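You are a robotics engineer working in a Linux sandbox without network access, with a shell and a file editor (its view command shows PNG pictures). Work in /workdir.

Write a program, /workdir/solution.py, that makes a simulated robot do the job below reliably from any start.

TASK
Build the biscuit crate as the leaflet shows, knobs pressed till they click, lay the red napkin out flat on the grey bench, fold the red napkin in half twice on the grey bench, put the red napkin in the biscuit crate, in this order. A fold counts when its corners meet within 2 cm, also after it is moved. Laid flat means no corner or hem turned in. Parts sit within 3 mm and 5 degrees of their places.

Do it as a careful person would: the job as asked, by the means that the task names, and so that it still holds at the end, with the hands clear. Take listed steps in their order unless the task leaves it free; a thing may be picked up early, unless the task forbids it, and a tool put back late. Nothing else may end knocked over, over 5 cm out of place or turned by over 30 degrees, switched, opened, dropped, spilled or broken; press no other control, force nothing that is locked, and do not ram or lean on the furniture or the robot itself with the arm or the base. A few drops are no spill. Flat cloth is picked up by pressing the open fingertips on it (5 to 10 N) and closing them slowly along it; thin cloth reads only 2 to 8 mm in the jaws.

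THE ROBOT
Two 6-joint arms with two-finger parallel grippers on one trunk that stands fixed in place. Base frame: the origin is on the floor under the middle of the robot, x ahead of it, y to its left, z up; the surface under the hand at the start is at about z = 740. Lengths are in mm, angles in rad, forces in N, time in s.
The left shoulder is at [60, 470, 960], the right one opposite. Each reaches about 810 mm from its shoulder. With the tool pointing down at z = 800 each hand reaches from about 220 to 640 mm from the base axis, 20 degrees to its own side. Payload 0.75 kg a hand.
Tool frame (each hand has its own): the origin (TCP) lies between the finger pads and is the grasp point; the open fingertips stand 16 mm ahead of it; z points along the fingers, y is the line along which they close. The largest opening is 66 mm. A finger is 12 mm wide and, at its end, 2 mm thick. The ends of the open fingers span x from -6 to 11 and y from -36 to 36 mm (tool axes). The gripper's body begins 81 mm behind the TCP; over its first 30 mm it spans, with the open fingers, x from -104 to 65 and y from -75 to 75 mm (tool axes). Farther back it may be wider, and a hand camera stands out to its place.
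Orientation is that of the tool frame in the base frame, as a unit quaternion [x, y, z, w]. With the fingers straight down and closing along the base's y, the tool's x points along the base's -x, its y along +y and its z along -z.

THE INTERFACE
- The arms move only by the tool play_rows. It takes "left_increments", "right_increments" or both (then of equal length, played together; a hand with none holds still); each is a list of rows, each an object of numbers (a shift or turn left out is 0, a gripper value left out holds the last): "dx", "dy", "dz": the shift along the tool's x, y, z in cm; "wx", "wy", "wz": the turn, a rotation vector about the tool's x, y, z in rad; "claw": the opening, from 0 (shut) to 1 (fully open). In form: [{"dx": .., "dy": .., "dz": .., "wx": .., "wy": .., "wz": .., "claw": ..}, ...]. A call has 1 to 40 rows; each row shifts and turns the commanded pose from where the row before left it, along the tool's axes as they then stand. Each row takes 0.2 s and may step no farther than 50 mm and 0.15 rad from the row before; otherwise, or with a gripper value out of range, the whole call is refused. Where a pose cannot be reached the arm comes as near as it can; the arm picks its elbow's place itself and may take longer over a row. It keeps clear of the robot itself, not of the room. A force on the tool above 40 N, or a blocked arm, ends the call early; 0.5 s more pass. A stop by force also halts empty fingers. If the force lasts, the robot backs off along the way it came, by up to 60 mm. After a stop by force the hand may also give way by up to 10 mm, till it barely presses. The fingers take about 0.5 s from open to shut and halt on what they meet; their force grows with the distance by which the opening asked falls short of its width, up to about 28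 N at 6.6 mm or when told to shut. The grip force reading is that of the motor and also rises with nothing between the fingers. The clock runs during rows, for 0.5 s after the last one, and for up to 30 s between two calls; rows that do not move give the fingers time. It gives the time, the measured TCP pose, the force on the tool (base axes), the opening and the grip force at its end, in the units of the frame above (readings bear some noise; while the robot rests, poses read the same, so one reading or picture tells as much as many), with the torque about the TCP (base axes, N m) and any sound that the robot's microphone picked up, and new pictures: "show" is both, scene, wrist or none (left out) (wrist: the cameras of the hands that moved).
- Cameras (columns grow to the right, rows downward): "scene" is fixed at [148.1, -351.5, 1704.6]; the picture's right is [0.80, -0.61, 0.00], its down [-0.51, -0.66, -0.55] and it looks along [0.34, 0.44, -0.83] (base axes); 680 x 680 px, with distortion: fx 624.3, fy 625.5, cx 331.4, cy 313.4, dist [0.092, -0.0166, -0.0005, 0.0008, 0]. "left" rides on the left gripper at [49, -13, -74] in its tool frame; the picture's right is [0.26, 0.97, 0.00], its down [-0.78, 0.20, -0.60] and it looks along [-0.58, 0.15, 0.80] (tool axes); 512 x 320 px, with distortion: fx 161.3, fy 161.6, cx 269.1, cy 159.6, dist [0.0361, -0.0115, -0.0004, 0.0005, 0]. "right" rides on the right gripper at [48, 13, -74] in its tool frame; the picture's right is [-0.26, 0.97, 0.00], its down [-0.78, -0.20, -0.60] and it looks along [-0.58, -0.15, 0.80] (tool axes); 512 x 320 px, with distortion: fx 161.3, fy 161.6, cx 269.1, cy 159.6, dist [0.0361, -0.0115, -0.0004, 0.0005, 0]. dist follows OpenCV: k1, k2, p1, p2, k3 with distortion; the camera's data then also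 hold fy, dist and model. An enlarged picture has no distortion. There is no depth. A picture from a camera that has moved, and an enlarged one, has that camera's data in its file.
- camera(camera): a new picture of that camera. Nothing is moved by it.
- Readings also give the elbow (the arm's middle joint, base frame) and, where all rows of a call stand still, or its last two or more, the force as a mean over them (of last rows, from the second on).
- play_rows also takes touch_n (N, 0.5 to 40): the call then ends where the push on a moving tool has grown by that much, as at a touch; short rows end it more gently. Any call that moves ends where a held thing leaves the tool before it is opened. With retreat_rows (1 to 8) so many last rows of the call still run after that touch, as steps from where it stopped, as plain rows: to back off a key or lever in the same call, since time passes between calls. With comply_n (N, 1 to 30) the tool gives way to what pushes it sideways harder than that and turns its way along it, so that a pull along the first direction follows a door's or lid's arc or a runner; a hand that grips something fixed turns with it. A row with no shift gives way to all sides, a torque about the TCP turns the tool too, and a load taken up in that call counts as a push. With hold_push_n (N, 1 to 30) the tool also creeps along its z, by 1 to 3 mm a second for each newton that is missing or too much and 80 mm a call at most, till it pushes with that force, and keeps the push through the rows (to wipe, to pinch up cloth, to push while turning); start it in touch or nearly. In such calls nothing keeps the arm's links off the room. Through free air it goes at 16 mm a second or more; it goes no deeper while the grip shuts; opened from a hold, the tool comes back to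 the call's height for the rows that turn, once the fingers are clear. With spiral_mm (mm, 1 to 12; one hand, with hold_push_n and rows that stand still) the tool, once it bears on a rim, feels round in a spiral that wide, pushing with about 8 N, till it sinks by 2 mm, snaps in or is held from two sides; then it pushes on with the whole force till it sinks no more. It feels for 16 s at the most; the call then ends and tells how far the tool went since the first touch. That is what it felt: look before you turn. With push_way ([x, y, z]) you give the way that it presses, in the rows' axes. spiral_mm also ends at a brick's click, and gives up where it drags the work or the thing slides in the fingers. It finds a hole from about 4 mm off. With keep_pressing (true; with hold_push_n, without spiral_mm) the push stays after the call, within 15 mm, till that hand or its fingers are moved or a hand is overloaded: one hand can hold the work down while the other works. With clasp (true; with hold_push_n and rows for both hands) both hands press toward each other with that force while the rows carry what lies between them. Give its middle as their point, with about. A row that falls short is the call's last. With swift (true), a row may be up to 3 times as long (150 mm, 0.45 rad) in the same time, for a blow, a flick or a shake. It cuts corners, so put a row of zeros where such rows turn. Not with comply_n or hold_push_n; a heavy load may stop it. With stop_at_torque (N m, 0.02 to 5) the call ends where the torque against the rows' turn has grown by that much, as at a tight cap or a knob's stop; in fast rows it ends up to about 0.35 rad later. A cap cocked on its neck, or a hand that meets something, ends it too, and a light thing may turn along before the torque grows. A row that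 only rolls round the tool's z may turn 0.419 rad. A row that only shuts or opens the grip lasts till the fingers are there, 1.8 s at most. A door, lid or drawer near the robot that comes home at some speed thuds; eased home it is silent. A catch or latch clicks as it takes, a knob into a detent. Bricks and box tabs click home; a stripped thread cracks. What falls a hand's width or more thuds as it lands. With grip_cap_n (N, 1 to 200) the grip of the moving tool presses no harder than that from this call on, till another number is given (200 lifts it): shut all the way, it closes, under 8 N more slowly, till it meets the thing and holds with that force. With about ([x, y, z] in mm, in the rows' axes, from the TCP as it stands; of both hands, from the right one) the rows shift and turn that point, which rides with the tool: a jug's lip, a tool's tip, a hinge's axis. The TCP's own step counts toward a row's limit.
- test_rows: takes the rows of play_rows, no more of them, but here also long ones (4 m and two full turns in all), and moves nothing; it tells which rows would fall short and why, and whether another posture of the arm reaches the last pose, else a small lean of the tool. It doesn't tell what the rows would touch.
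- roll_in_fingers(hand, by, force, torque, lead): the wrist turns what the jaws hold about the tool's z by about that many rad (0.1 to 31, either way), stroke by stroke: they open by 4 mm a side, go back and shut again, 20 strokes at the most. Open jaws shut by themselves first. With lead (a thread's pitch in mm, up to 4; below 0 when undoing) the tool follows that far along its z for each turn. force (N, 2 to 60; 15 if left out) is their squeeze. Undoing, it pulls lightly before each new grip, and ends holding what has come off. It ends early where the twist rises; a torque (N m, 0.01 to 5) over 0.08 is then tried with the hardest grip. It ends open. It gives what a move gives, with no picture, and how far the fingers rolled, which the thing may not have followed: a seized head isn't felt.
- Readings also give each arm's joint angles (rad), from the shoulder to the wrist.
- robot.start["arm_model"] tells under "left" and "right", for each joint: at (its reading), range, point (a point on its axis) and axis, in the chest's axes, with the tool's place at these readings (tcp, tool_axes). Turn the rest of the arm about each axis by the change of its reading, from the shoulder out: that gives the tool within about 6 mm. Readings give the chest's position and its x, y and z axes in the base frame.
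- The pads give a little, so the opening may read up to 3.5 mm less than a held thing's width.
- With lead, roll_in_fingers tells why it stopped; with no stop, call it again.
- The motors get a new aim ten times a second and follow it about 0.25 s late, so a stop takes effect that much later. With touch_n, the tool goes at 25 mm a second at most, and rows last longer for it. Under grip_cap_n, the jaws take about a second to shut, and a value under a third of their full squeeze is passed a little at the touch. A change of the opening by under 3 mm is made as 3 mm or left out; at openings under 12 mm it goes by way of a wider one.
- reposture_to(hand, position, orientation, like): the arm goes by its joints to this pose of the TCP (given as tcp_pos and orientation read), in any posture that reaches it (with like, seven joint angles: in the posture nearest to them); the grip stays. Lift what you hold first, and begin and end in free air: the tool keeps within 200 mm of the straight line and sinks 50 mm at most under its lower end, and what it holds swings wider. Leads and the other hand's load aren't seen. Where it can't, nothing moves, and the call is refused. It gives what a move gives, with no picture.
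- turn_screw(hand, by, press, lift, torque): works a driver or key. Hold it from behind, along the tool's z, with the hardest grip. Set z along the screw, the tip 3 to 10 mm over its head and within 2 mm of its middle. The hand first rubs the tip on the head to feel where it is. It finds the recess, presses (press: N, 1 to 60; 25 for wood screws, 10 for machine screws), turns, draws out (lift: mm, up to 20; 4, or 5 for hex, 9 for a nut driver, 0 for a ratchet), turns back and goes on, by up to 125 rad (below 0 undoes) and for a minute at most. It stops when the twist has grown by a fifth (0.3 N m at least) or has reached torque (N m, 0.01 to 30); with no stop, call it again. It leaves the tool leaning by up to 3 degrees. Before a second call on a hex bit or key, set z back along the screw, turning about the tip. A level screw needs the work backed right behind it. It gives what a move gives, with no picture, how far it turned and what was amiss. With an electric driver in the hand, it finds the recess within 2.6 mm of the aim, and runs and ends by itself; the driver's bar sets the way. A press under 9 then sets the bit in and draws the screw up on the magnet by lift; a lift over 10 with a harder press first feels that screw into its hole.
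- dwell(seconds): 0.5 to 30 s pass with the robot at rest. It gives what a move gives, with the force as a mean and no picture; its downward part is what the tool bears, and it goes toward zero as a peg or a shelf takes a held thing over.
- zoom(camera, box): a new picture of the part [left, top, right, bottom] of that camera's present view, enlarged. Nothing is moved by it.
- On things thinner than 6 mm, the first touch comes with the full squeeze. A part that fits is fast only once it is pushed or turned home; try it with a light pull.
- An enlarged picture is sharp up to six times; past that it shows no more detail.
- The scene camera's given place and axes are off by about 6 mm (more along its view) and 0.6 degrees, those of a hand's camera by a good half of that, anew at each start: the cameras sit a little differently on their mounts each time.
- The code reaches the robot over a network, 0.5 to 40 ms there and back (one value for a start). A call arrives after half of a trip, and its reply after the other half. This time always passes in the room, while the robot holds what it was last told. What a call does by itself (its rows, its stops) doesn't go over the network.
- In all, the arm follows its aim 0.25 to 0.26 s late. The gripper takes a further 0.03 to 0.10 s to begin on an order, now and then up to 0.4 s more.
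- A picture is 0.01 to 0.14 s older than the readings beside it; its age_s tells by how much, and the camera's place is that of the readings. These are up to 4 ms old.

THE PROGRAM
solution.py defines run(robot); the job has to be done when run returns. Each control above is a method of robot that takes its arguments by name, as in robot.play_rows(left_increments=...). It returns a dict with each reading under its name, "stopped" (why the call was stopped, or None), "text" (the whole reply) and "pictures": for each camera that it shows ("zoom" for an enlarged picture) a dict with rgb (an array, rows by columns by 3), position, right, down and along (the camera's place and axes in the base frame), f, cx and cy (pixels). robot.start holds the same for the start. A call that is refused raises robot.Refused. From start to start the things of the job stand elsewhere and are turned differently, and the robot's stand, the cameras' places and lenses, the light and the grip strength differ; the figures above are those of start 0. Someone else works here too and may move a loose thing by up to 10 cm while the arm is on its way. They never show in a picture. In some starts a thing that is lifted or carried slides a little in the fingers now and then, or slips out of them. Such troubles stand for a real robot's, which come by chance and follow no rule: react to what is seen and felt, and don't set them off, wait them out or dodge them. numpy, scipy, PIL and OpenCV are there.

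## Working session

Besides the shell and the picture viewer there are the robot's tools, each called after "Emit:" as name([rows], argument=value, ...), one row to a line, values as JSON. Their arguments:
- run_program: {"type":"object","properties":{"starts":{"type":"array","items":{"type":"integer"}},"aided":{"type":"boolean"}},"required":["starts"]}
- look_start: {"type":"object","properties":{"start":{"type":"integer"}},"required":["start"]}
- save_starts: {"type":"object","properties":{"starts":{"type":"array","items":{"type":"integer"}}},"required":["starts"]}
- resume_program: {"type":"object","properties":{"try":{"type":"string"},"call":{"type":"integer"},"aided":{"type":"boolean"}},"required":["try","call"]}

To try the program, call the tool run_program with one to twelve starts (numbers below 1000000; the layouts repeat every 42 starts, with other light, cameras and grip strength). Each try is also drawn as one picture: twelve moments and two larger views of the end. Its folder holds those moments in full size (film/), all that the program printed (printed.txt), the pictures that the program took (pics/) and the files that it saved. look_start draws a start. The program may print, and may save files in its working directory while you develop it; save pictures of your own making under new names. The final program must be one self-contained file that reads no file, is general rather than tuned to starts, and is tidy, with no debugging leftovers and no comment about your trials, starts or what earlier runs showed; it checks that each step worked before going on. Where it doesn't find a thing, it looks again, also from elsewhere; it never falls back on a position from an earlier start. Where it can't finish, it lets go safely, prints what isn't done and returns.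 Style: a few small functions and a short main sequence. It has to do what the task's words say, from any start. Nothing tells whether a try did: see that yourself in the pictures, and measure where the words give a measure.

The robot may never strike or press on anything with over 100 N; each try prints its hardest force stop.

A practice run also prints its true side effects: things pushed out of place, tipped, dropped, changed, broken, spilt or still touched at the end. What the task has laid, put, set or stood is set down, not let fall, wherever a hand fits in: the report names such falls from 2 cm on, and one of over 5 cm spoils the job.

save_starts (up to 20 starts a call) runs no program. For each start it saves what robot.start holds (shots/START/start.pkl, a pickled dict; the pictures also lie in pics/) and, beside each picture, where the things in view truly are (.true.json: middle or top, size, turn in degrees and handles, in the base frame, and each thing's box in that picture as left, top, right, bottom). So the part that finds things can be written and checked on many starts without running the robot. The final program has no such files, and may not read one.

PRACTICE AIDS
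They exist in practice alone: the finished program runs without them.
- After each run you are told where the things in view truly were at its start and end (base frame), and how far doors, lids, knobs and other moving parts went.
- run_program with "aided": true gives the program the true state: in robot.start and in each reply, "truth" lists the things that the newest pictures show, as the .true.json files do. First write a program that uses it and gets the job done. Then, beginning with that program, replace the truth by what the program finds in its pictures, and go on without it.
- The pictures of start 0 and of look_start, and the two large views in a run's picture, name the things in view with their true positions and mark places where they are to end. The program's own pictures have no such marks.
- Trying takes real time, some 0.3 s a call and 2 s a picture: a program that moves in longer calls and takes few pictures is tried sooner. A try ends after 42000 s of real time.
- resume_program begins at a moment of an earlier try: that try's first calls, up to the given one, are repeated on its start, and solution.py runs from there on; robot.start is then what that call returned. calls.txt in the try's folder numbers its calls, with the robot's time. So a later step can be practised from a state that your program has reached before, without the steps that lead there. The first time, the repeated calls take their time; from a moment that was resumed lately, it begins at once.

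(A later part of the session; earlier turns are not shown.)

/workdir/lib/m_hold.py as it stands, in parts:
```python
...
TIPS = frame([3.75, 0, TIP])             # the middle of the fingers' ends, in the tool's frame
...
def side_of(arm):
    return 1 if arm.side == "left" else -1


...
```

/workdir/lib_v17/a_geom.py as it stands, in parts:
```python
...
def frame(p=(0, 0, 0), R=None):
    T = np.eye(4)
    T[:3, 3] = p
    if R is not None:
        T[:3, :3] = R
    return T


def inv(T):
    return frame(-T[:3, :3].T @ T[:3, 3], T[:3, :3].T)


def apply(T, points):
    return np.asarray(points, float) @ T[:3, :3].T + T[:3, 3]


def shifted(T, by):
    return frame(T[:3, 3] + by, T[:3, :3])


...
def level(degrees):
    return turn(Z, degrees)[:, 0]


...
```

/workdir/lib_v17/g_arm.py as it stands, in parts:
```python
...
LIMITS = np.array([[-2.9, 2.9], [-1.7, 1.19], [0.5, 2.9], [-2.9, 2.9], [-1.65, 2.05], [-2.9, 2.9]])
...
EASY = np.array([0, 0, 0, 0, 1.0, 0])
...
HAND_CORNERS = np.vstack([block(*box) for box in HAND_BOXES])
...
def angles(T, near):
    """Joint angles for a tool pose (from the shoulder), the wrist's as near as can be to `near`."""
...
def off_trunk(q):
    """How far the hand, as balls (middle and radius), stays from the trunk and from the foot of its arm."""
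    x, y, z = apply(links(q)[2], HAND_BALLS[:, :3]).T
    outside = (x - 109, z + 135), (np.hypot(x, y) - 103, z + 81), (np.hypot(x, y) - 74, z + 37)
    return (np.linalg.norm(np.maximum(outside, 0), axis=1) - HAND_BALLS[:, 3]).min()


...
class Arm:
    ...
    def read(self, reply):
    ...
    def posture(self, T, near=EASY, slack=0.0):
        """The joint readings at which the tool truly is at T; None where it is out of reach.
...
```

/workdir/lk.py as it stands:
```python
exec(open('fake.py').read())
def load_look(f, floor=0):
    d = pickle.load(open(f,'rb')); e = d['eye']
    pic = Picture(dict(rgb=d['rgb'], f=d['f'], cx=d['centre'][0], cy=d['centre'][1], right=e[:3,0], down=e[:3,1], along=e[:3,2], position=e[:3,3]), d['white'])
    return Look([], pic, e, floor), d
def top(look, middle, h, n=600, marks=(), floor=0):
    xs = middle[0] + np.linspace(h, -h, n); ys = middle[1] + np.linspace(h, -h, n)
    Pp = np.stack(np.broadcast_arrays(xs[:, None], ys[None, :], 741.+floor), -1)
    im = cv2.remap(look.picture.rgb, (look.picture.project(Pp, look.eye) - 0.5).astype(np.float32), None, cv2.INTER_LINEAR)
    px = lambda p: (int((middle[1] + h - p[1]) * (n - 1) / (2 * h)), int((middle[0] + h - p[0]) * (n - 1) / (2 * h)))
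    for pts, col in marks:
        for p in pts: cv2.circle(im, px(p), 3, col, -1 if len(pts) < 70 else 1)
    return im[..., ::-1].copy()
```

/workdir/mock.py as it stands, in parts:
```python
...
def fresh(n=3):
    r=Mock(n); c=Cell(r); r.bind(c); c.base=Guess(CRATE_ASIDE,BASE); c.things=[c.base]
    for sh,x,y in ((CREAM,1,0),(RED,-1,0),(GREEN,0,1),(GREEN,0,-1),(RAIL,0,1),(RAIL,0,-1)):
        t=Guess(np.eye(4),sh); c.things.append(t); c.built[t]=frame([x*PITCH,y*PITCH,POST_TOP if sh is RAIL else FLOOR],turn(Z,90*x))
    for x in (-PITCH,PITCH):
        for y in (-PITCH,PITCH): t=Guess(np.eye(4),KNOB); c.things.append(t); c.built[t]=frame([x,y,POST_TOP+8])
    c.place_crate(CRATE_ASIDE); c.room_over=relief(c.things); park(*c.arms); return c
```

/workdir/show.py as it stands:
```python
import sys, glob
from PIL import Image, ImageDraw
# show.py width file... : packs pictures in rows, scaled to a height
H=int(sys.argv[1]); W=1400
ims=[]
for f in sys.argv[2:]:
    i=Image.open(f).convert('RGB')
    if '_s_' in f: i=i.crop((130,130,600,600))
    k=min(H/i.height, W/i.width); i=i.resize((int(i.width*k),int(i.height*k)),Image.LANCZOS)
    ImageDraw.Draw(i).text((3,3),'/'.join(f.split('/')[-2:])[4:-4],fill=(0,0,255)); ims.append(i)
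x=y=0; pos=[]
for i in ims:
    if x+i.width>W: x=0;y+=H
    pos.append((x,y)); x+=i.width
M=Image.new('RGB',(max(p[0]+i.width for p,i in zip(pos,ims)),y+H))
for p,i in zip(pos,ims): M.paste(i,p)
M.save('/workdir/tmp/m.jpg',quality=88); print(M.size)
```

View /workdir/tmp/m.jpg

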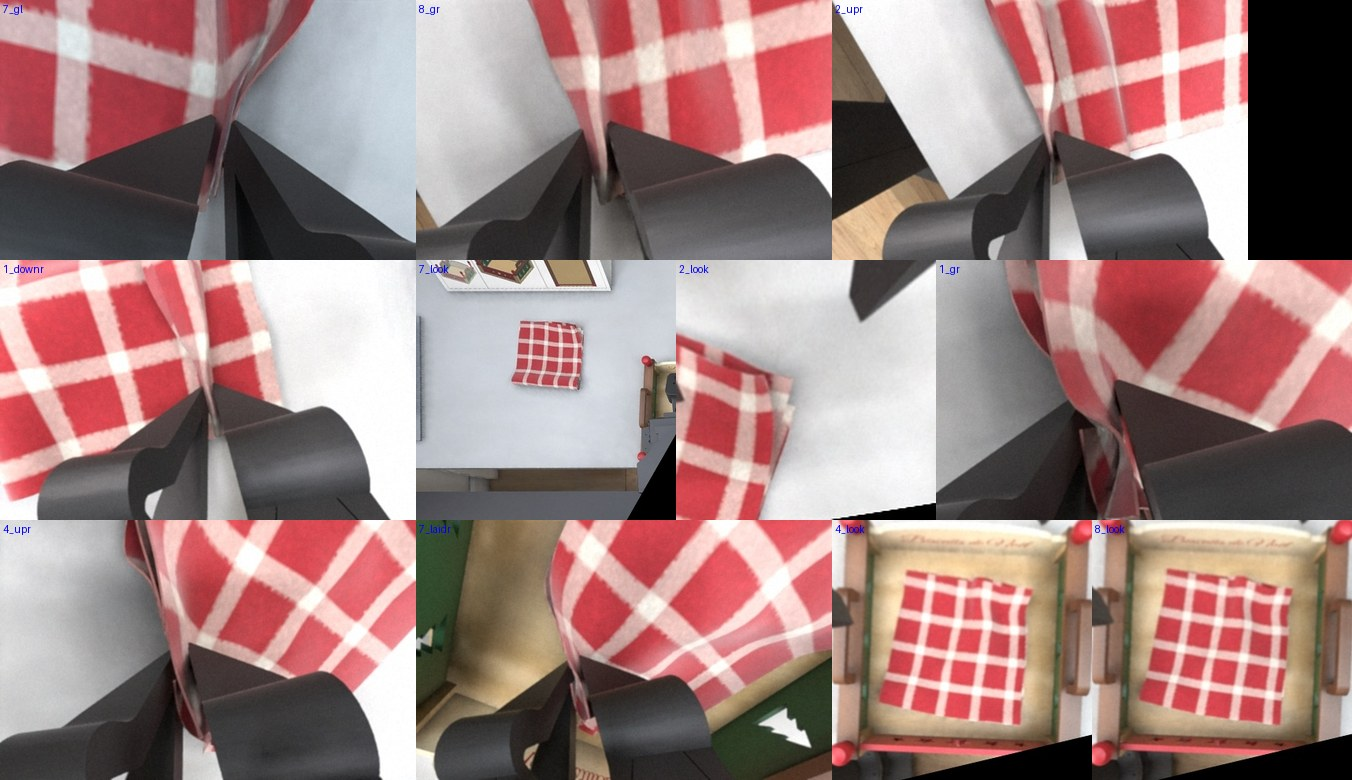

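```bash
cd /workdir; cat t31.py; echo ------; cat t33.py; echo -----; cat mock.py; cat lib/g_arm.py
```

```text
exec(open('mock.py').read())
import glob, traceback
def tryit(name, f):
    c=fresh()
    t=c.robot.t
    try: r=f(c); print('OK', name, round(c.robot.t-t), r if not isinstance(r,np.ndarray) else '')
    except Exception as e: print('FAIL', name, repr(e)); traceback.print_exc(limit=-3) if not isinstance(e,Failed) else None
D=np.array([[-1,-1,0],[1,-1,0],[1,1,0],[-1,1,0]])
def sq(dx=0,dy=0,a=0,sx=SIDE,sy=SIDE): return MIDDLE+[dx,dy,0]+(D*[sx/2,sy/2,0])@turn(Z,a).T
class FL:
    dye=np.zeros(MAP.shape[:2]); free=dye; area=1e6
    def __init__(s,hem): s.hem=hem
    def edge(s,p,i): return p
    def box(s): return s.hem
log=lambda *a: print('    ',*a) if 'raised' in str(a[0]) and VERB else None
VERB=0
look_with=lambda cell,arm,middle,half,floor=0: FL(sq(378-450,-402,0,166,166))
------
exec(open('t31.py').read())
for x,y,a in ((350,0,0),(365,10,5),(450,15,80),(475,25,96),(475,5,84),(430,-20,90),(470,35,90)):
    tryit(('turn',x,y,a), lambda c: turn_strip(c, strip_pose(sq(x-450,y,a,SIDE/2))))
for d in itertools.product((-5,17),(-24,24),(-5,5)):
    tryit(('fold2',d), lambda c: turn_over(c,sq(*d,sy=SIDE/2+5,sx=334)))
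-----
exec(open('lk.py').read())
P={}; ORACLE=[None]; CLOCK=[0,0]
for _n in ('draw','draw_look','rep','nap','gaps','peek','snap','checkpoint'): globals()[_n]=lambda *a,**k:None
deg=lambda g: np.r_[g[:3], np.degrees(g[3:])]
class Mock:
    class Refused(Exception): pass
    def __init__(s, n=3):
        s.start=pickle.load(open(f'shots/{n}/start.pkl','rb')); s.t=0.0; s.w={'left':66.,'right':66.}
    def bind(s, cell): s.cell=cell; s.T={a.side:a.aim.copy() for a in cell.arms}
    def reply(s):
        r=dict(stopped=None,text='',clock=s.t)
        for a in s.cell.arms:
            T=s.T[a.side]; q=angles(shifted(T,-a.shoulder),a.q)+lags(a.q).mean(0); T=a.told(q)
            r.update({a.side+'_tcp_pos':T[:3,3],a.side+'_orientation':Rotation.from_matrix(T[:3,:3]).as_quat(),a.side+'_joint angles':np.insert(q*a.signs,2,0),a.side+'_width':s.w[a.side],a.side+'_grasp_force':1.5,a.side+'_wrist_force':[0,0,0]})
        return r
    def play_rows(s,**k):
        for side in s.T:
            for row in k.get(side+'_increments',[]):
                s.T[side]=s.T[side]@frame(10*np.array([row['dx'],row['dy'],row['dz']]),rotation([row['wx'],row['wy'],row['wz']]))
                assert 0<=row.get('claw',0)<=1
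                s.w[side]=row.get('claw',s.w[side]/66)*66 or 5
        if between_hands(*s.T.values())<3: print("HANDS CLOSE", between_hands(*s.T.values()))
        s.t+=0.5+0.2*max(len(v) for a,v in k.items() if 'incr' in a); return s.reply()
    def reposture_to(s,hand,position,orientation,like): s.T[hand]=frame(position,Rotation.from_quat(orientation).as_matrix()); s.t+=2; return s.reply()
    def dwell(s,seconds): s.t+=seconds; return s.reply()
def fresh(n=3):
    r=Mock(n); c=Cell(r); r.bind(c); c.base=Guess(CRATE_ASIDE,BASE); c.things=[c.base]
    for sh,x,y in ((CREAM,1,0),(RED,-1,0),(GREEN,0,1),(GREEN,0,-1),(RAIL,0,1),(RAIL,0,-1)):
        t=Guess(np.eye(4),sh); c.things.append(t); c.built[t]=frame([x*PITCH,y*PITCH,POST_TOP if sh is RAIL else FLOOR],turn(Z,90*x))
    for x in (-PITCH,PITCH):
        for y in (-PITCH,PITCH): t=Guess(np.eye(4),KNOB); c.things.append(t); c.built[t]=frame([x,y,POST_TOP+8])
    c.place_crate(CRATE_ASIDE); c.room_over=relief(c.things); park(*c.arms); return c


# ---------------------------------------------------------------- arms

UPPER, FOREARM, HAND, ELBOW_OFFSET = 305.85, 300.0, 199.8, 0.196
FLANGE = np.array([[0.0, 0, 1], [0, 1, 0], [-1, 0, 0]])
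LIMITS = np.array([[-2.9, 2.9], [-1.7, 1.19], [0.5, 2.9], [-2.9, 2.9], [-1.65, 2.05], [-2.9, 2.9]])
SLACK = 10.0
EASY = np.array([0, 0, 0, 0, 1.0, 0])
STIFFNESS = np.array([200, 200, 200, 60, 60, 60]) * 1e3      # N mm / rad
HAND_BOXES = (((-26, 26), (-79, 79), (-98, -70)), ((20, 69), (-35, 35), (-95, -64)),      # the hand's body in tool axes, with a margin
              ((-122, -22), (-28, 28), (-140, -88)), ((-45, 45), (-45, 45), (-250, -98)))
HAND_CORNERS = np.vstack([block(*box) for box in HAND_BOXES])
HAND_BALLS = np.array([[-87, 0, -116, 41], [-2, -26, -75, 62], [-2, 26, -75, 62], [41, 0, -86, 36], [0, 0, -172, 53]])


def links(q):
    """Elbow, wrist and tool pose at the joint angles q, from the shoulder."""
    waist = rotation(q[0] * Z)
    fore = waist @ rotation((q[1] + q[2] - np.pi / 2) * Y) @ rotation(q[3] * X)
    R = fore @ rotation(q[4] * Y) @ rotation(q[5] * X) @ FLANGE
    elbow = UPPER * waist @ [np.sin(q[1] + ELBOW_OFFSET), 0, np.cos(q[1] + ELBOW_OFFSET)]
    wrist = elbow + FOREARM * fore[:, 0]
    return elbow, wrist, frame(wrist + HAND * R[:, 2], R)


def angles(T, near):
    """Joint angles for a tool pose (from the shoulder), the wrist's as near as can be to `near`."""
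    w = T[:3, 3] - HAND * T[:3, 2]
    span = np.linalg.norm(w)
    bend = np.arccos(np.clip((span ** 2 - UPPER ** 2 - FOREARM ** 2) / (2 * UPPER * FOREARM), -1, 1))
    q = [np.arctan2(w[1], w[0]),
         np.arccos(w[2] / span) - np.arctan2(FOREARM * np.sin(bend), UPPER + FOREARM * np.cos(bend)) - ELBOW_OFFSET,
         bend + ELBOW_OFFSET]
    rest = (rotation(q[0] * Z) @ rotation((q[1] + q[2] - np.pi / 2) * Y)).T @ T[:3, :3] @ FLANGE.T
    a, b, c = np.arctan2(rest[1, 0], -rest[2, 0]), np.arccos(np.clip(rest[0, 0], -1, 1)), np.arctan2(rest[0, 1], rest[0, 2])
    wrists = [near[3:] + wrap(np.array(v) - near[3:], 2 * np.pi) for v in ((a, b, c), (a + np.pi, -b, c + np.pi))]
    return np.r_[q, min(wrists, key=lambda v: np.abs(v - near[3:]) @ [1, 1, 0.3])]


def off_trunk(q):
    """How far the hand, as balls (middle and radius), stays from the trunk and from the foot of its arm."""
    x, y, z = apply(links(q)[2], HAND_BALLS[:, :3]).T
    outside = (x - 109, z + 135), (np.hypot(x, y) - 103, z + 81), (np.hypot(x, y) - 74, z + 37)
    return (np.linalg.norm(np.maximum(outside, 0), axis=1) - HAND_BALLS[:, 3]).min()


def between_hands(A, B):
    """How far two hands, as balls, stay from each other."""
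    a, b = (apply(T, HAND_BALLS[:, :3]) for T in (A, B))
    return (np.linalg.norm(a[:, None] - b, axis=-1) - HAND_BALLS[:, 3] - HAND_BALLS[:, 3:]).min()


def lags(q):
    """How far friction and weight hold each joint back while its reading rises, and while it falls."""
    lifting = 0.65 + 0.004 * np.hypot(*links(q)[1][:2])
    return np.radians([[-0.12, 0.25, 0.0, -0.15, -0.25, -0.15], [0.12, lifting, 0.7, 0.15, 0.25, 0.15]])


def line(start, *stops, step=25.0):
    """Poses along straight lines from the start through the stops."""
    path = [start]
    for T in stops:
        A, d = path[-1], gap(path[-1], T)
        n = int(np.ceil(max(np.linalg.norm(d[:3]) / step, np.linalg.norm(d[3:]) / min(0.1, step / 150), 0.5)))
        path += [nudged(A, d * (i + 1) / n) for i in range(n)]
    return path[1:]


def stop_in(reply):
    """Why a call ended early, if it did."""
    return reply["stopped"] or ("out of reach" if "out of reach" in reply["text"] else None)


class Arm:
    """One arm. pose is where the tool truly is, goal where it was last sent, aim what the motors were told for that."""

    def __init__(self, robot, side):
        self.robot, self.side, self.camera = robot, side, Camera(robot, side)
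        self.signs = np.array([-1, 1, 1, -1, 1, -1]) if side == "left" else np.ones(6)
        self.shoulder = np.add(robot.start["chest position"], robot.start["arm_model"][side]["point"][1])
        self.errors = np.zeros(15)       # of the joints' zeros, of the shoulder's place, and of the camera's mount
        self.sightings, self.clicks = [], 0
        self.read(robot.start)
        self.goal, self.q, self.aim, self.way = self.pose, self.joints, self.told(self.joints), np.ones(6)
        self.at, self.trim = self.joints, np.zeros(6)
        self.inner = 1                   # which finger, by the tool's y, is on the side of the cloth that the hand holds
        self.wall = 618.0                # the room's left wall lies beyond this
        self.mount = inv(self.aim) @ self.camera.first.eye

    def read(self, reply):
        get = lambda name: np.array(reply[f"{self.side}_{name}"], float)
        told = frame(get("tcp_pos") - self.shoulder, Rotation.from_quat(get("orientation")).as_matrix())
        self.joints = angles(told, np.delete(get("joint angles"), 2) * self.signs)
        self.width, self.squeeze = float(get("width")), float(get("grasp_force"))
        self.force = get("wrist_force") #D
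        self.stopped, self.clock = stop_in(reply), reply["clock"]
        self.clicks += any(line.startswith("heard") and ("snap" in line or "click" in line) for line in reply["text"].splitlines())

    @property
    def pose(self):
        return self.forward(self.joints, self.errors)

    def bones(self, q):
        """Points along the upper arm, the forearm and the hand."""
        elbow, wrist, tool = links(q)
        return np.linspace([0 * Z, elbow, wrist], [elbow, wrist, tool[:3, 3]], 16, axis=1) + self.shoulder

    def told(self, q):
        return shifted(links(q)[2], self.shoulder)

    def forward(self, q, errors):
        return shifted(links(q + errors[:6])[2], self.shoulder + errors[6:9])

    def posture(self, T, near=EASY, slack=0.0):
        """The joint readings at which the tool truly is at T; None where it is out of reach.
        Plans keep a margin, of which a move may use some (slack, mm) for its corrections."""
        q = angles(shifted(T, -self.shoulder - self.errors[6:9]), near) - self.errors[:6]
        x, y, z = apply(T, HAND_CORNERS).T
        by_shelf, by_leaflet = (x > 500) & (y < -540 - slack), (y > -190) & (z < 1020) & (x > 655 + slack + 0.45 * (z - BENCH))
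        clear = y.max() < self.wall + slack and not np.any(by_shelf | by_leaflet)
        within = np.all(np.abs(q - LIMITS.mean(1)) < np.ptp(LIMITS, axis=1) / 2 + 0.012 * slack)
        return q if clear and within and (x.min() > 220 or off_trunk(q) > 6 - 2 * slack) else None

    def postures(self, path, q, slack=0.0):
        """The joint readings along a path that begins next to q; None where the arm cannot follow it."""
        found = [q]
        for T in path:
            found.append(self.posture(T, found[-1], slack))
            if found[-1] is None or np.abs(found[-1] - found[-2]).max() > 0.6:
                return None
        return found[1:]

    # the camera on the hand

    def joints_of(self, picture):
        return angles(shifted(picture.eye @ inv(self.mount), -self.shoulder), self.joints)

    def eye(self, q, errors=None):
        errors = self.errors if errors is None else errors
        return self.forward(q, errors) @ nudged(self.mount, errors[9:])

    def learn(self, q, eye):
        """Takes in where the camera was found to be at these joint readings, and works out the arm's errors anew."""
        noise = eye.doubt + np.diag(np.repeat([0.3, 0.001], 3)) ** 2
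        self.sightings.append((q, eye.T, np.linalg.cholesky(np.linalg.inv(noise)).T))
        usual = np.r_[np.radians([1, 0.7, 0.7, 3, 3, 3]), 5, 5, 3, 4, 4, 4, np.radians([0.35] * 3)]
        misses = lambda x: np.concatenate([x] + [w @ gap(self.eye(q, x * usual), T) for q, T, w in self.sightings])
        self.errors = least_squares(misses, self.errors / usual, loss="soft_l1", f_scale=3).x * usual

    # moving

    def aim_for(self, q, lead=True):
        """What to tell the motors for these readings."""
        if lead:
            moves = np.abs(q - self.at) > 0.0015
            self.way, self.at = np.where(moves, np.sign(q - self.at), self.way), np.where(moves, q, self.at)
        self.q = q
        return self.told(q - np.where(self.way > 0, *lags(q)) + self.trim)

    def aims(self, path, lead):
        postures = self.postures(path, self.q, SLACK)
        if postures is None:
            raise Failed(f"the {self.side} arm cannot reach {path[-1][:3, 3].round()}")
        return [self.aim] + [self.aim_for(q, lead) for q in postures]

    def took(self, reply, path, aims):
        """Notes a reply. After a stop the aim is about where the tool is."""
        self.read(reply)
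        self.goal, self.aim = path[-1], aims[-1]
        if self.stopped:
            self.goal, self.q, self.aim, self.trim = self.pose, self.joints, self.told(self.joints - lags(self.joints).mean(0)), np.zeros(6)
        self.at = np.where(np.abs(self.joints - self.at) > 0.009, self.joints, self.at)

    def play(self, path, width=None, lead=True, **options):
        return play({self: path}, width, lead, **options)

    def move(self, *stops, step=25.0, rest=0, **options):
        path = line(self.goal, *stops, step=step)
        return self.play(path + path[-1:] * rest, **options)

    def grip(self, width, rows=3, **options):
        self.play([self.goal] * rows, width, **options)

    def settle(self):
        """Reads the arm anew, and from now on allows for what its joints have fallen short by."""
        self.read(self.robot.dwell(seconds=0.5))
        self.trim += 0.5 * np.clip(self.q - self.joints, -0.008, 0.008)

    def relax(self, rows=2):
        """Stops pushing on whatever the tool touches."""
        self.play(line(self.goal, self.pose, step=6) + [self.pose] * rows, lead=False)

    def leaning(self, force):
        """The aim at which the tool, which rests on something, pushes on it with this force."""
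        slopes = np.array([gap(links(self.q)[2], links(self.q + 1e-4 * d)[2])[:3] / 1e-4 for d in np.eye(6)])
        self.trim = slopes @ force / STIFFNESS
        return self.aim_for(self.q, False)

    def lean_on(self, force):
        aims = [self.aim] + line(self.aim, self.leaning(force), step=2.5)
        return send({self: [self.goal]}, {self: aims + aims[-1:]})

    def rise(self, height, step=25.0):
        """Goes straight up as far as the arm can, and the rest of the way by raising its upper arm."""
        path = [self.goal] + line(self.goal, shifted(self.goal, max(height - self.goal[2, 3], 0) * Z), step=step)
        while len(path) > 1 and self.postures(path, self.q, SLACK) is None:
            path.pop()
        q = (self.postures(path, self.q, SLACK) or [self.q])[-1]
        while path[-1][2, 3] < height - 3 and q[1] > LIMITS[1, 0]:
            q = q - [0, step / 600, 0, 0, 0, 0]
            path.append(self.forward(q, self.errors))
        self.play(path[1:] or path)

    def off_wall(self, T, q):
        """A pose next to T with room for the hand to turn, and its posture; None if T has that room."""
        short = max(T[1, 3], (T[:3, 3] - HAND * T[:3, 2])[1]) + 135 - self.wall
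        postures = self.postures(line(T, shifted(T, -short * Y)), q) if short > 0 else None
        return postures and (shifted(T, -short * Y), postures[-1])

    def swing(self, T, q=None):
        """Goes to T by the joints, through free air."""
        q = self.posture(T) if q is None else q
        if q is None:
            raise Failed(f"the {self.side} arm cannot reach {T[:3, 3].round()}")
        leaving, coming = self.off_wall(self.goal, self.q), self.off_wall(T, q)
        if leaving:
            self.move(leaving[0])
        self.reposture(*(coming or (T, q)))
        if coming:
            self.move(T)

    def raised(self, q):
        """The present posture and another, with the upper arm raised so far that no part of the hand dips on the way between them."""
        ends = np.array([self.q, q])
        tips = np.array([apply(self.told(end), TIP * Z)[2] for end in ends])
        floor = min(*tips, BENCH + 165) - 18
        for _ in range(10):
            lowest = min(apply(self.told(between), np.vstack([HAND_CORNERS, TIP * Z]))[:, 2].min() for between in np.linspace(*ends, 9))
            higher = ends - np.outer(tips < floor + 90, [0, 0.025, 0, 0, 0, 0])
            if lowest > floor or any(self.posture(self.forward(end, self.errors), end, SLACK) is None for end in higher):
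                break
            ends = higher
        return ends

    def reposture(self, T, q):
        """One move by the joints. Where the robot finds no way at once, the wrist is turned high over the bench."""
        first, last = self.raised(q)
        if (first - self.q).any() or (last - q).any(): log('   raised', self.side, 100 * (self.q - first)[1], 100 * (q - last)[1]) #D
        high = lambda posture: np.r_[0.6 * self.signs[0], -0.1, 1.9, posture[3:]]
        self.by_rows(first)
        if not (self.by_joints(last) or self.by_joints(high(first)) and self.by_rows(high(last)) and self.by_joints(last)):
            raise Failed(f"the {self.side} arm finds no way to {T[:3, 3].round()}")
        if not self.stopped:
            self.by_rows(q)

    def by_rows(self, q):
        count = int(np.ceil(np.abs(q - self.q) @ [20, 20, 15, 6, 9, 4]))
        return not count or self.play([self.forward(between, self.errors) for between in np.linspace(self.q, q, count + 1)[1:]])

    def by_joints(self, q):
        before, self.trim = (self.q, self.at, self.way), np.zeros(6)
        T, aim = self.forward(q, self.errors), self.aim_for(q)
        try:
            self.took(self.robot.reposture_to(
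                hand=self.side, position=aim[:3, 3].tolist(), orientation=Rotation.from_matrix(aim[:3, :3]).as_quat().tolist(),
                like=np.insert(q * self.signs, 2, 0).tolist()), [T], [aim])
        except self.robot.Refused as reason:
            log('   REFUSED swing', self.side, self.joints, q, str(reason)[:90])
            self.q, self.at, self.way = before
            return False
        return True


def play(paths, width=None, lead=True, **options):
    """Plays a path for one arm, or equally long ones for both. True if it ran to its end."""
    return send(paths, {arm: arm.aims(path, lead) for arm, path in paths.items()}, width, **options)


def send(paths, aims, width=None, jaws=None, **options):
    count = len(next(iter(aims.values()))) - 1
    rows = {arm: [] for arm in paths}
    for i, opening in enumerate(np.broadcast_to(width, count)):
        steps = {arm: gap(poses[i], poses[i + 1]) for arm, poses in aims.items()}
        parts = int(max(max(np.linalg.norm(d[:3]) / 48, np.linalg.norm(d[3:]) / 0.145) for d in steps.values())) + 1
        for (arm, d), k in itertools.product(steps.items(), range(parts)):
            axes = nudged(aims[arm][i], d * k / parts)[:3, :3]
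            row = dict(zip(("dx", "dy", "dz", "wx", "wy", "wz"), (np.r_[d[:3] @ axes / 10, d[3:] @ axes] / parts).round(7).tolist()))
            rows[arm].append(row if opening is None or jaws is not None and arm not in jaws else dict(row, claw=float(opening) / OPENING))
    first = next(iter(paths))
    for i in range(0, len(rows[first]), 40):
        reply = first.robot.play_rows(**{arm.side + "_increments": rows[arm][i:i + 40] for arm in paths}, **options)
        if stop_in(reply):
            break
    for arm, path in paths.items():
        arm.took(reply, path, aims[arm])
    return not stop_in(reply)
```

```bash
cd /workdir; cat > t35.py <<'EOF'
exec(open('mock.py').read())
c=fresh()
np.set_printoptions(precision=2,suppress=True,linewidth=200)
for arm in c.arms:
  s=side_of(arm)
  for y in (70,150,250):
   for flip in (0,1):
    for yaw in (-20,-10,0,10,20):
      row=[]
      for lean in (30,40,45,50,55,60,65):
        # fingers point inward (toward -s*Y), turned by yaw toward +x
        d=level(-90*s+s*yaw); 
        zt=np.sin(np.radians(lean))*d-np.cos(np.radians(lean))*Z
        xt=np.cross(d,Z)*(1 if flip else -1); R=np.c_[xt,np.cross(zt,xt),zt]
        T=frame([235,s*y,742],R)@inv(TIPS)
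        q=angles(shifted(T,-arm.shoulder),EASY)
        ok=arm.posture(T) is not None
        low=apply(T,HAND_CORNERS); low=low[low[:,0]>240][:,2].min()-740
        row.append('%s%3.0f/%3.0f'%('+' if ok else ('-' if np.all((q>LIMITS[:,0])&(q<LIMITS[:,1])) else 'J'),off_trunk(q),low))
      print(arm.side,y,'toolx',xt.round(1),'yaw',yaw,' '.join(row), q)
EOF
python3 t35.py | awk '$2==70 || $2==250'
```

```text
left 70 toolx [ 0.9 -0.3 -0. ] yaw -20 - -9/ 37 --20/ 17 --25/  7 --26/ -3 --23/-13 --21/-23 --19/-33 [-0.73  0.8   2.13 -1.85  1.06 -1.8 ]
left 70 toolx [ 1.  -0.2 -0. ] yaw -10 --10/ 37 --23/ 17 --31/  7 --39/ -3 --41/-13 --41/-23 --41/-33 [-0.79  0.78  2.23 -2.13  1.06 -1.69]
left 70 toolx [ 1.  0. -0.] yaw 0 --10/ 37 --23/ 17 --31/  7 --39/ -3 --41/-13 --41/-23 --41/-33 [-0.87  0.77  2.32 -2.43  1.1  -1.61]
left 70 toolx [ 1.   0.2 -0. ] yaw 10 --13/ 54 --23/ 41 --31/ 34 --39/ 27 --41/ 19 --41/ 12 --41/  4 [-0.99  0.77  2.38  0.41 -1.14  1.57]
left 70 toolx [ 0.9  0.3 -0. ] yaw 20 --25/ 54 --28/ 41 --31/ 34 --39/ 27 --41/ 19 --41/ 12 --49/  4 [-1.12  0.77  2.4   0.1  -1.17  1.57]
left 70 toolx [-0.9  0.3  0. ] yaw -20 + 13/ 37 + 17/ 17 + 20/  7 + 22/ -3 + 24/-13 + 25/-23 + 27/-33 [-0.72  0.81  2.1  -1.83  1.06  1.32]
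left 70 toolx [-1.   0.2  0. ] yaw -10 -  3/ 37 -  5/ 17 -  6/  7 +  7/ -3 +  8/-13 +  9/-23 +  9/-33 [-0.77  0.78  2.21 -2.11  1.06  1.43]
left 70 toolx [-1. -0.  0.] yaw 0 - -7/ 37 - -7/ 17 - -7/  7 - -7/ -3 - -7/-13 - -7/-23 - -7/-33 [-0.85  0.77  2.3  -2.4   1.09  1.52]
left 70 toolx [-1.  -0.2  0. ] yaw 10 --15/ 37 --18/ 17 --19/  7 --20/ -3 --21/-13 --22/-23 --23/-33 [-0.96  0.77  2.37  0.44 -1.13 -1.57]
left 70 toolx [-0.9 -0.3  0. ] yaw 20 --21/ 78 --27/ 60 --30/ 51 --32/ 41 --34/ 31 --35/ 30 --42/ 21 [-1.09  0.77  2.4   0.13 -1.17 -1.57]
left 250 toolx [ 0.9 -0.3 -0. ] yaw -20 - -9/ 37 --20/ 17 --25/  7 --26/ -3 --23/-13 --21/-23 --19/-33 [-0.15  0.77  2.41 -1.38  1.13 -1.53]
left 250 toolx [ 1.  -0.2 -0. ] yaw -10 --10/ 37 --23/ 17 --31/  7 --39/ -3 --41/-13 --41/-23 --41/-33 [-0.13  0.79  2.51 -1.6   1.13 -1.39]
left 250 toolx [ 1.  0. -0.] yaw 0 --10/ 37 --23/ 17 --31/  7 --39/ -3 --41/-13 --41/-23 --41/-33 [-0.14  0.82  2.61 -1.84  1.19 -1.25]
left 250 toolx [ 1.   0.2 -0. ] yaw 10 --13/ 54 --23/ 41 --31/ 34 --39/ 27 --41/ 19 --41/ 12 --41/  4 [-0.2   0.89  2.7  -2.09  1.33 -1.14]
left 250 toolx [ 0.9  0.3 -0. ] yaw 20 --25/ 54 --28/ 41 --31/ 34 --39/ 27 --41/ 19 --41/ 12 --49/  4 [-0.34  0.97  2.77 -2.37  1.55 -1.12]
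left 250 toolx [-0.9  0.3  0. ] yaw -20 + 13/ 37 + 17/ 17 + 20/  7 + 22/ -3 + 24/-13 + 25/-23 + 27/-33 [-0.15  0.77  2.38 -1.38  1.13  1.58]
left 250 toolx [-1.   0.2  0. ] yaw -10 -  3/ 37 -  5/ 17 -  6/  7 +  7/ -3 +  8/-13 +  9/-23 +  9/-33 [-0.13  0.78  2.49 -1.59  1.13  1.72]
left 250 toolx [-1. -0.  0.] yaw 0 - -7/ 37 - -7/ 17 - -7/  7 - -7/ -3 - -7/-13 - -7/-23 - -7/-33 [-0.14  0.81  2.59 -1.82  1.19  1.85]
left 250 toolx [-1.  -0.2  0. ] yaw 10 --15/ 37 --18/ 17 --19/  7 --20/ -3 --21/-13 --22/-23 --23/-33 [-0.18  0.87  2.69 -2.07  1.31  1.97]
left 250 toolx [-0.9 -0.3  0. ] yaw 20 --21/ 78 --27/ 60 --30/ 51 --32/ 41 --34/ 31 --35/ 30 --42/ 21 [-0.3   0.95  2.76 -2.33  1.51  2.01]
right 70 toolx [-0.9 -0.3  0. ] yaw -20 + 13/ 37 + 17/ 17 + 20/  7 + 22/ -3 + 24/-13 + 25/-23 + 27/-33 [ 0.73  0.81  2.1   1.83  1.06 -1.32]
right 70 toolx [-1.  -0.2  0. ] yaw -10 -  3/ 37 -  5/ 17 -  6/  7 +  7/ -3 +  8/-13 +  9/-23 +  9/-33 [ 0.77  0.78  2.21  2.11  1.06 -1.43]
right 70 toolx [-1.  0. -0.] yaw 0 - -7/ 37 - -7/ 17 - -7/  7 - -7/ -3 - -7/-13 - -7/-23 - -7/-33 [ 0.85  0.77  2.3   2.4   1.09 -1.52]
right 70 toolx [-1.   0.2 -0. ] yaw 10 --15/ 37 --18/ 17 --19/  7 --20/ -3 --21/-13 --22/-23 --23/-33 [ 0.96  0.77  2.37 -0.44 -1.13  1.57]
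right 70 toolx [-0.9  0.3 -0. ] yaw 20 --21/ 78 --27/ 60 --30/ 51 --32/ 41 --34/ 31 --35/ 30 --42/ 21 [ 1.09  0.77  2.4  -0.13 -1.17  1.57]
right 70 toolx [ 0.9  0.3 -0. ] yaw -20 - -9/ 37 --20/ 17 --25/  7 --26/ -3 --23/-13 --21/-23 --19/-33 [0.73 0.8  2.13 1.85 1.06 1.8 ]
right 70 toolx [ 1.   0.2 -0. ] yaw -10 --10/ 37 --23/ 17 --31/  7 --39/ -3 --41/-13 --41/-23 --41/-33 [0.79 0.78 2.23 2.13 1.06 1.69]
right 70 toolx [ 1. -0.  0.] yaw 0 --10/ 37 --23/ 17 --31/  7 --39/ -3 --41/-13 --41/-23 --41/-33 [0.87 0.77 2.32 2.43 1.1  1.61]
right 70 toolx [ 1.  -0.2  0. ] yaw 10 --13/ 54 --23/ 41 --31/ 34 --39/ 27 --41/ 19 --41/ 12 --41/  4 [ 0.99  0.77  2.38 -0.41 -1.14 -1.57]
right 70 toolx [ 0.9 -0.3  0. ] yaw 20 --25/ 54 --28/ 41 --31/ 34 --39/ 27 --41/ 19 --41/ 12 --49/  4 [ 1.12  0.77  2.4  -0.1  -1.17 -1.57]
right 250 toolx [-0.9 -0.3  0. ] yaw -20 + 13/ 37 + 17/ 17 + 20/  7 + 22/ -3 + 24/-13 + 25/-23 + 27/-33 [ 0.15  0.77  2.38  1.38  1.13 -1.58]
right 250 toolx [-1.  -0.2  0. ] yaw -10 -  3/ 37 -  5/ 17 -  6/  7 +  7/ -3 +  8/-13 +  9/-23 +  9/-33 [ 0.13  0.78  2.49  1.59  1.13 -1.72]
right 250 toolx [-1.  0. -0.] yaw 0 - -7/ 37 - -7/ 17 - -7/  7 - -7/ -3 - -7/-13 - -7/-23 - -7/-33 [ 0.14  0.81  2.59  1.82  1.19 -1.85]
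right 250 toolx [-1.   0.2 -0. ] yaw 10 --15/ 37 --18/ 17 --19/  7 --20/ -3 --21/-13 --22/-23 --23/-33 [ 0.18  0.87  2.69  2.07  1.31 -1.97]
right 250 toolx [-0.9  0.3 -0. ] yaw 20 --21/ 78 --27/ 60 --30/ 51 --32/ 41 --34/ 31 --35/ 30 --42/ 21 [ 0.3   0.95  2.76  2.34  1.51 -2.01]
right 250 toolx [ 0.9  0.3 -0. ] yaw -20 - -9/ 37 --20/ 17 --25/  7 --26/ -3 --23/-13 --21/-23 --19/-33 [0.15 0.77 2.41 1.38 1.13 1.53]
right 250 toolx [ 1.   0.2 -0. ] yaw -10 --10/ 37 --23/ 17 --31/  7 --39/ -3 --41/-13 --41/-23 --41/-33 [0.13 0.79 2.51 1.6  1.13 1.4 ]
right 250 toolx [ 1. -0.  0.] yaw 0 --10/ 37 --23/ 17 --31/  7 --39/ -3 --41/-13 --41/-23 --41/-33 [0.14 0.82 2.61 1.84 1.2  1.26]
right 250 toolx [ 1.  -0.2  0. ] yaw 10 --13/ 54 --23/ 41 --31/ 34 --39/ 27 --41/ 19 --41/ 12 --41/  4 [0.2  0.89 2.7  2.09 1.33 1.14]
right 250 toolx [ 0.9 -0.3  0. ] yaw 20 --25/ 54 --28/ 41 --31/ 34 --39/ 27 --41/ 19 --41/ 12 --49/  4 [0.35 0.97 2.77 2.37 1.55 1.12]
```

```bash
cd /workdir; cat lib/h_cell.py lib/c_eye.py; grep -n "def hand_points" -B2 -A16 lib/*.py; grep -n "def column" -A22 lib/*.py;  grep -n "def swing_over" -A16 lib/*.py; grep -n "def strain" -A6 lib/*.py; grep -n "def relief" -A18 lib/*.py
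```

```text
# ---------------------------------------------------------------- looking

CLOSE = (3, 1.5, 0.8, 0.6)               # how far (mm) the rounds of a fit look for an edge
NEAR = (8, 5) + CLOSE
FAR = (30, 20, 12) + NEAR
PATIENCE = 7000.0                        # seconds after which nothing is begun anew


class Cell:
    """The robot, and what is known of the things on the bench."""

    def __init__(self, robot):
        self.robot = robot
        self.arms = self.left, self.right = Arm(robot, "left"), Arm(robot, "right")
        self.scene = Camera(robot, "scene")
        self.scene_eye = self.scene.first.eye
        self.things, self.base, self.rack = [], None, None
        self.watcher = self.right        # the arm whose camera is on the crate
        self.chance = np.random.default_rng(0)     # varies the way of a renewed attempt
        self.missed = []                 # places where the napkin has just not been got hold of
        self.layings = 0                 # how often in a row the open napkin has been laid out anew
        self.unpressed = None            # a knob that is on its peg but not yet pressed home
        self.built = {}                  # the parts on the base, each with its place in the base's frame

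    def has_time(self):
        return max(arm.clock for arm in self.arms) < PATIENCE

    def other(self, arm):
        return self.left if arm is self.right else self.right

    def place_crate(self, T):
        self.base.T = T
        for part, place in self.built.items():
            part.T = T @ place

    def views(self, regions, arms=(), scene=True, trust=1.0):
        """Enlarged pictures of each region (a set of points), each with a Guess of its camera."""
        views = []
        if scene:
            eye = Guess(self.scene_eye, None, 0.3 * trust, 0.02 * trust)
            views += [(self.scene.shoot(self.scene.box_round(points, eye.T)), eye) for points in regions]
        for arm in arms:
            pictures = [arm.camera.shoot(arm.camera.box_round(points, arm.eye(arm.joints))) for points in regions]
            eye = Guess(arm.eye(arm.joints_of(pictures[len(pictures) // 2])), None, trust, 0.15 * trust)
            views += [(picture, eye) for picture in pictures]
        return views

    def fit(self, views, things, reaches=NEAR):
        fit(views, things, [t for t in self.things if t not in things], reaches)


def aimed(arm, target, distance, bearing, elevation, roll=0.0, off=25.0):
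    """The tool pose from which the hand's camera sees the target clear of the fingers."""
    sight = -(np.cos(np.radians(elevation)) * level(bearing) + np.sin(np.radians(elevation)) * Z)
    right = unit(np.cross(Z, sight))
    axes = np.column_stack([right, np.cross(sight, right), sight]) @ turn(Z, roll) @ turn(X, -off)
    return frame(target - distance * sight, axes) @ inv(arm.mount)


def park(*arms):
    for arm in arms:
        T = frame([250, 470 if arm.side == "left" else -450, 1020], pointing_down())
        if not np.allclose(arm.goal, T):
            arm.swing(T)


def clear_view(cell, middle):
    """Takes the hands to where they hide least of a place from the scene camera."""
    arm, eye = cell.right, cell.scene_eye[:3, 3]
    sights = unit(np.r_[middle[:2], BENCH] + block(*[np.linspace(-210, 210, 11)] * 2, [0]) - eye)

    def hidden(T):
        body = arm.bones(arm.posture(T)).reshape(-1, 3) - eye
        return np.mean(np.linalg.norm(np.cross(sights[:, None], body), axis=-1).min(1) < 65)

    park(*cell.arms)
    rest = min(arm.goal, frame([230, -620, 950], pointing_down(-40)), frame([760, -450, 930], pointing_down(0, 50)), key=hidden)
    if rest is not arm.goal:
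        arm.swing(rest)


def calibrate(cell, arm, base):
    """Finds the errors of an arm's readings by looking at the crate's base from several sides."""
    side = 1 if arm.side == "left" else -1
    for distance, turned, elevation, roll in ((300, 0, 55, 0), (260, 35, 65, 50), (300, -30, 45, -40), (240, 20, 80, -50),
                                              (360, 30, 40, 10), (260, -15, 60, 60), (330, 0, 70, 0)):
        target = base.T[:3, 3] + 30 * Z
        T = aimed(arm, target, distance, heading(arm.shoulder - target) + side * turned, elevation, side * roll)
        if arm.posture(T) is None:
            continue
        arm.swing(T)
        arm.grip(OPENING, 1)
        base.expect(base.T)
        picture = arm.camera.shoot()
        eye = Guess(arm.eye(arm.joints_of(picture)), None, 10, 4)
        cell.fit([(picture, eye)], [base], (30,) + FAR)
        pictures = [arm.camera.shoot(arm.camera.box_round(apply(base.T, block(xs, ys, [0, 80])), eye.T, 0))
                    for xs in ((-140, -40), (40, 140)) for ys in ((-140, -40), (40, 140))]
        cell.fit([(picture, eye) for picture in pictures], [base], CLOSE)
        log('cal', arm.side, base.matched, base.seen, gap(eye.prior, eye.T)[:3], np.degrees(gap(eye.prior, eye.T)[3:]))
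        if base.share > 0.45:
            arm.learn(arm.joints_of(pictures[2]), eye)
    log('errors', np.degrees(arm.errors[:6]), arm.errors[6:12])


# ---------------------------------------------------------------- cameras

def ramp(values, low, high):
    return np.clip((values - low) / (high - low), 0, 1)


class Picture:
    """A picture and the pose of its camera (eye: x to the right, y down, z along the view)."""

    def __init__(self, data, white=(1.0, 1.0, 1.0)):
        self.rgb = np.asarray(data["rgb"])
        self.white = white #D
        self.f, self.centre = float(data["f"]), np.array([data["cx"], data["cy"]], float)
        axes = np.column_stack([data["right"], data["down"], data["along"]])
        self.eye = frame(data["position"], Rotation.from_matrix(axes).as_matrix())
        self.size = np.array(self.rgb.shape[1::-1])
        self.smooth = cv2.GaussianBlur(self.rgb.astype(np.float32), (0, 0), 0.8)
        logs = np.log(self.smooth / np.float32(white) + 4)
        self.redness, self.warmth = logs[..., 0] - logs[..., 1], logs[..., 0] - logs[..., 2]
        self.known = {}

    def likeness(self, colour):
        """For each pixel, from 0 to 1, how much it looks like a part of this colour."""
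        if colour not in self.known:
            red, warm, light = self.redness, self.warmth, self.smooth.max(2)
            self.known[colour] = {
                "red": lambda: ramp(red, 0.35, 0.6) * ramp(warm - red, 0.35, 0.2),
                "pink": lambda: ramp(red, 0.06, 0.14) * ramp(warm - red, 0.3, 0.2),
                "green": lambda: ramp(-red, 0.12, 0.3),
                "wood": lambda: ramp(warm, 0.12, 0.28) * ramp(red, 0.45, 0.33) * ramp(red, -0.05, 0.0),
                "cream": lambda: ramp(warm, 0.04, 0.12) * ramp(warm, 0.5, 0.32) * ramp(red, 0.17, 0.09) * ramp(red, -0.1, -0.04),
                "brown": lambda: ramp(red, 0.17, 0.28) * ramp(red, 0.75, 0.6) * ramp(warm - red, 0.03, 0.1),
                "robot": lambda: ramp(light, 70, 45) * ramp(np.abs(warm) + np.abs(red), 0.3, 0.15),
            }[colour]().astype(np.float32)
        return self.known[colour]

    def project(self, points, eye):
        local = apply(inv(eye), points)
        return self.centre + self.f * local[..., :2] / np.maximum(local[..., 2:], 1.0)

    def rays(self, pixels, eye):
        flat = (np.asarray(pixels, float) - self.centre) / self.f
        return unit(np.concatenate([flat, np.ones_like(flat[..., :1])], -1)) @ eye[:3, :3].T

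    def on_level(self, pixels, eye, height):
        """Where the rays through the pixels meet a level plane."""
        rays = self.rays(pixels, eye)
        return eye[:3, 3] + rays * ((height - eye[2, 3]) / np.minimum(rays[..., 2:], -1e-3))

    def bench_colour(self):
        """The colour cast: the commonest hue on the grey bench."""
        grid = np.mgrid[:self.size[0]:4, :self.size[1]:4].reshape(2, -1).T
        colours = self.smooth[grid[:, 1], grid[:, 0]]
        on_bench = np.all(np.abs(self.on_level(grid, self.eye, BENCH)[:, :2] - [620, 50]) < [360, 520], axis=1)
        casts = (colours / (colours[:, 1:2] + 1))[on_bench & (colours.min(1) > 60) & (colours.max(1) < 250)]
        alike = np.abs(casts[::7, None] - casts).max(2) < 0.04
        return np.median(casts[alike[alike.sum(1).argmax()]], axis=0)


class Camera:
    """One of the three cameras; it takes enlarged pictures, which have no distortion."""

    def __init__(self, robot, name):
        data = robot.start["pictures"][name]
        self.robot, self.name, self.dist = robot, name, data.get("dist", [0, 0])
        self.first = Picture(data)
        self.white = self.first.bench_colour()

    def shoot(self, box=None):
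        box = (0, 0, *self.first.size) if box is None else box
        return Picture(self.robot.zoom(camera=self.name, box=[int(v) for v in box])["pictures"]["zoom"], self.white)

    def box_round(self, points, eye, margin=0.15):
        """The box in the camera's view, of the view's own shape, that holds the points."""
        local, size = apply(inv(eye), points), self.first.size
        flat = local[:, :2] / np.maximum(local[:, 2:], 1.0)
        r2 = np.minimum((flat ** 2).sum(1, keepdims=True), 4)
        pixels = self.first.centre + self.first.f * flat * (1 + self.dist[0] * r2 + self.dist[1] * r2 ** 2)
        pixels = np.clip(pixels, 0, size)
        half = np.clip((np.ptp(pixels, axis=0) / size).max() * (1 + 2 * margin), 1 / 6.5, 1) * size / 2
        middle = np.clip((pixels.min(0) + pixels.max(0)) / 2, half, size - half)
        return np.r_[middle - half, middle + half].round()
lib/k_knobs.py-7-
lib/k_knobs.py-8-
lib/k_knobs.py:9:def hand_points(opening):
lib/k_knobs.py-10-    """Points all over the hand, in tool axes."""
lib/k_knobs.py-11-    points = [block(*[np.linspace(a, b, (b - a) // 9 + 2) for a, b in box]) for box in HAND_BOXES]
lib/k_knobs.py-12-    for z in np.r_[17:-10:-3, -10:-70:-8]:
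lib/k_knobs.py-13-        back, front, thick = (np.interp(z, [-45, -25, 0, 17], v) for v in ([-28, -20, -9, -1.5], [30, 24, 15, 9], [27, 22, 10, 2]))
lib/k_knobs.py-14-        ys = opening / 2 + np.linspace(0, thick, 4)
lib/k_knobs.py-15-        points.append(block(np.linspace(back, front, 6), np.r_[ys, -ys], [z]))
lib/k_knobs.py-16-    return np.vstack(points)
lib/k_knobs.py-17-
lib/k_knobs.py-18-
lib/k_knobs.py-19-def relief(things):
lib/k_knobs.py-20-    """A function that tells how far points stay above the bench and the things on it."""
lib/k_knobs.py-21-    heights = np.full((1800, 1200), BENCH, np.float32)
lib/k_knobs.py-22-    for points in sorted((apply(t.T, v) for t in things for v in t.shape.vertices), key=lambda p: p[:, 2].max()):
lib/k_knobs.py-23-        cv2.fillConvexPoly(heights, cv2.convexHull((points[:, :2] + [0, 900]).round().astype(np.int32)), points[:, 2].max())
lib/k_knobs.py-24-    heights = cv2.dilate(heights, np.ones((3, 3)))
lib/k_knobs.py-25-    return lambda p: (p[:, 2] - heights[(p[:, 1] + 900).astype(int), p[:, 0].astype(int).clip(0)]).min()
lib/j_crate.py:16:def column(arm, T, top):
lib/j_crate.py-17-    """The strain of going straight down to T from the height top, and the posture up there."""
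lib/j_crate.py-18-    start = arm.posture(T)
lib/j_crate.py-19-    postures = None if start is None else arm.postures(line(T, shifted(T, (top - T[2, 3]) * Z), step=45), start)
lib/j_crate.py-20-    return (np.inf, None) if postures is None else (max(map(strain, [start] + postures)), postures[-1])
lib/j_crate.py-21-
lib/j_crate.py-22-
lib/j_crate.py-23-def swing_over(arm, T, top):
lib/j_crate.py-24-    cost, q = column(arm, T, top)
lib/j_crate.py-25-    if q is None:
lib/j_crate.py-26-        raise Failed(f"the {arm.side} arm cannot reach {T[:3, 3].round()}")
lib/j_crate.py-27-    arm.swing(shifted(T, (top - T[2, 3]) * Z), q)
lib/j_crate.py-28-
lib/j_crate.py-29-
lib/j_crate.py-30-def grip_height(part):
lib/j_crate.py-31-    return 32.0 if part.shape is RAIL else part.shape.corners[:, 2].max() - 14
lib/j_crate.py-32-
lib/j_crate.py-33-
lib/j_crate.py-34-def wall_holds(part):
lib/j_crate.py-35-    """The ways to hold a side or a rail in its middle, leaning along it, each with a cost."""
lib/j_crate.py-36-    return [((lean / 18) ** 2, frame(grip_height(part) * Z, turn(Y, lean) @ pointing_down(flip)) @ frame(-3 * X))
lib/j_crate.py-37-            for flip in (0, 180) for lean in range(-40, 41, 5)]
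lib/j_crate.py-38-
lib/j_crate.py:23:def swing_over(arm, T, top):
lib/j_crate.py-24-    cost, q = column(arm, T, top)
lib/j_crate.py-25-    if q is None:
lib/j_crate.py-26-        raise Failed(f"the {arm.side} arm cannot reach {T[:3, 3].round()}")
lib/j_crate.py-27-    arm.swing(shifted(T, (top - T[2, 3]) * Z), q)
lib/j_crate.py-28-
lib/j_crate.py-29-
lib/j_crate.py-30-def grip_height(part):
lib/j_crate.py-31-    return 32.0 if part.shape is RAIL else part.shape.corners[:, 2].max() - 14
lib/j_crate.py-32-
lib/j_crate.py-33-
lib/j_crate.py-34-def wall_holds(part):
lib/j_crate.py-35-    """The ways to hold a side or a rail in its middle, leaning along it, each with a cost."""
lib/j_crate.py-36-    return [((lean / 18) ** 2, frame(grip_height(part) * Z, turn(Y, lean) @ pointing_down(flip)) @ frame(-3 * X))
lib/j_crate.py-37-            for flip in (0, 180) for lean in range(-40, 41, 5)]
lib/j_crate.py-38-
lib/j_crate.py-39-
lib/j_crate.py:9:def strain(q):
lib/j_crate.py-10-    """How awkward a posture is: near a joint's end, with the elbow stretched, or with the wrist straight."""
lib/j_crate.py-11-    room = np.minimum(q - LIMITS[:, 0], LIMITS[:, 1] - q)
lib/j_crate.py-12-    straight = np.interp(abs(q[4]), [0, 0.25, 0.5], [20, 1.5, 0])
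lib/j_crate.py-13-    return 10 * np.maximum(0.25 - room, 0).sum() + 3 * max(1.0 - q[2], 0) + straight + 0.5 * (q[4] < 0) + 0.1 * abs(q[5])
lib/j_crate.py-14-
lib/j_crate.py-15-
lib/k_knobs.py:19:def relief(things):
lib/k_knobs.py-20-    """A function that tells how far points stay above the bench and the things on it."""
lib/k_knobs.py-21-    heights = np.full((1800, 1200), BENCH, np.float32)
lib/k_knobs.py-22-    for points in sorted((apply(t.T, v) for t in things for v in t.shape.vertices), key=lambda p: p[:, 2].max()):
lib/k_knobs.py-23-        cv2.fillConvexPoly(heights, cv2.convexHull((points[:, :2] + [0, 900]).round().astype(np.int32)), points[:, 2].max())
lib/k_knobs.py-24-    heights = cv2.dilate(heights, np.ones((3, 3)))
lib/k_knobs.py-25-    return lambda p: (p[:, 2] - heights[(p[:, 1] + 900).astype(int), p[:, 0].astype(int).clip(0)]).min()
lib/k_knobs.py-26-
lib/k_knobs.py-27-
lib/k_knobs.py-28-def knob_at(head, tilt, toward):
lib/k_knobs.py-29-    """The pose of a knob with its head at a point, tipped by tilt toward a heading."""
lib/k_knobs.py-30-    return frame(head, turn(Z, toward) @ turn(Y, tilt)) @ frame(-BULB)
lib/k_knobs.py-31-
lib/k_knobs.py-32-
lib/k_knobs.py-33-def tilt_of(T):
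lib/k_knobs.py-34-    return np.degrees(np.arccos(np.clip(T[2, 2], -1, 1)))
lib/k_knobs.py-35-
lib/k_knobs.py-36-
lib/k_knobs.py-37-def match_knob(views, place, cell=0.7, half=48):
```

```bash
cd /workdir; python3 show.py 440 runs/138_start13/v0781_look.jpg runs/138_start13/v0786_look.jpg runs/138_start13/v0787_look.jpg start0/pics/000_scene.png start0/pics/000_right.png
```

```text
(1320, 880)
```

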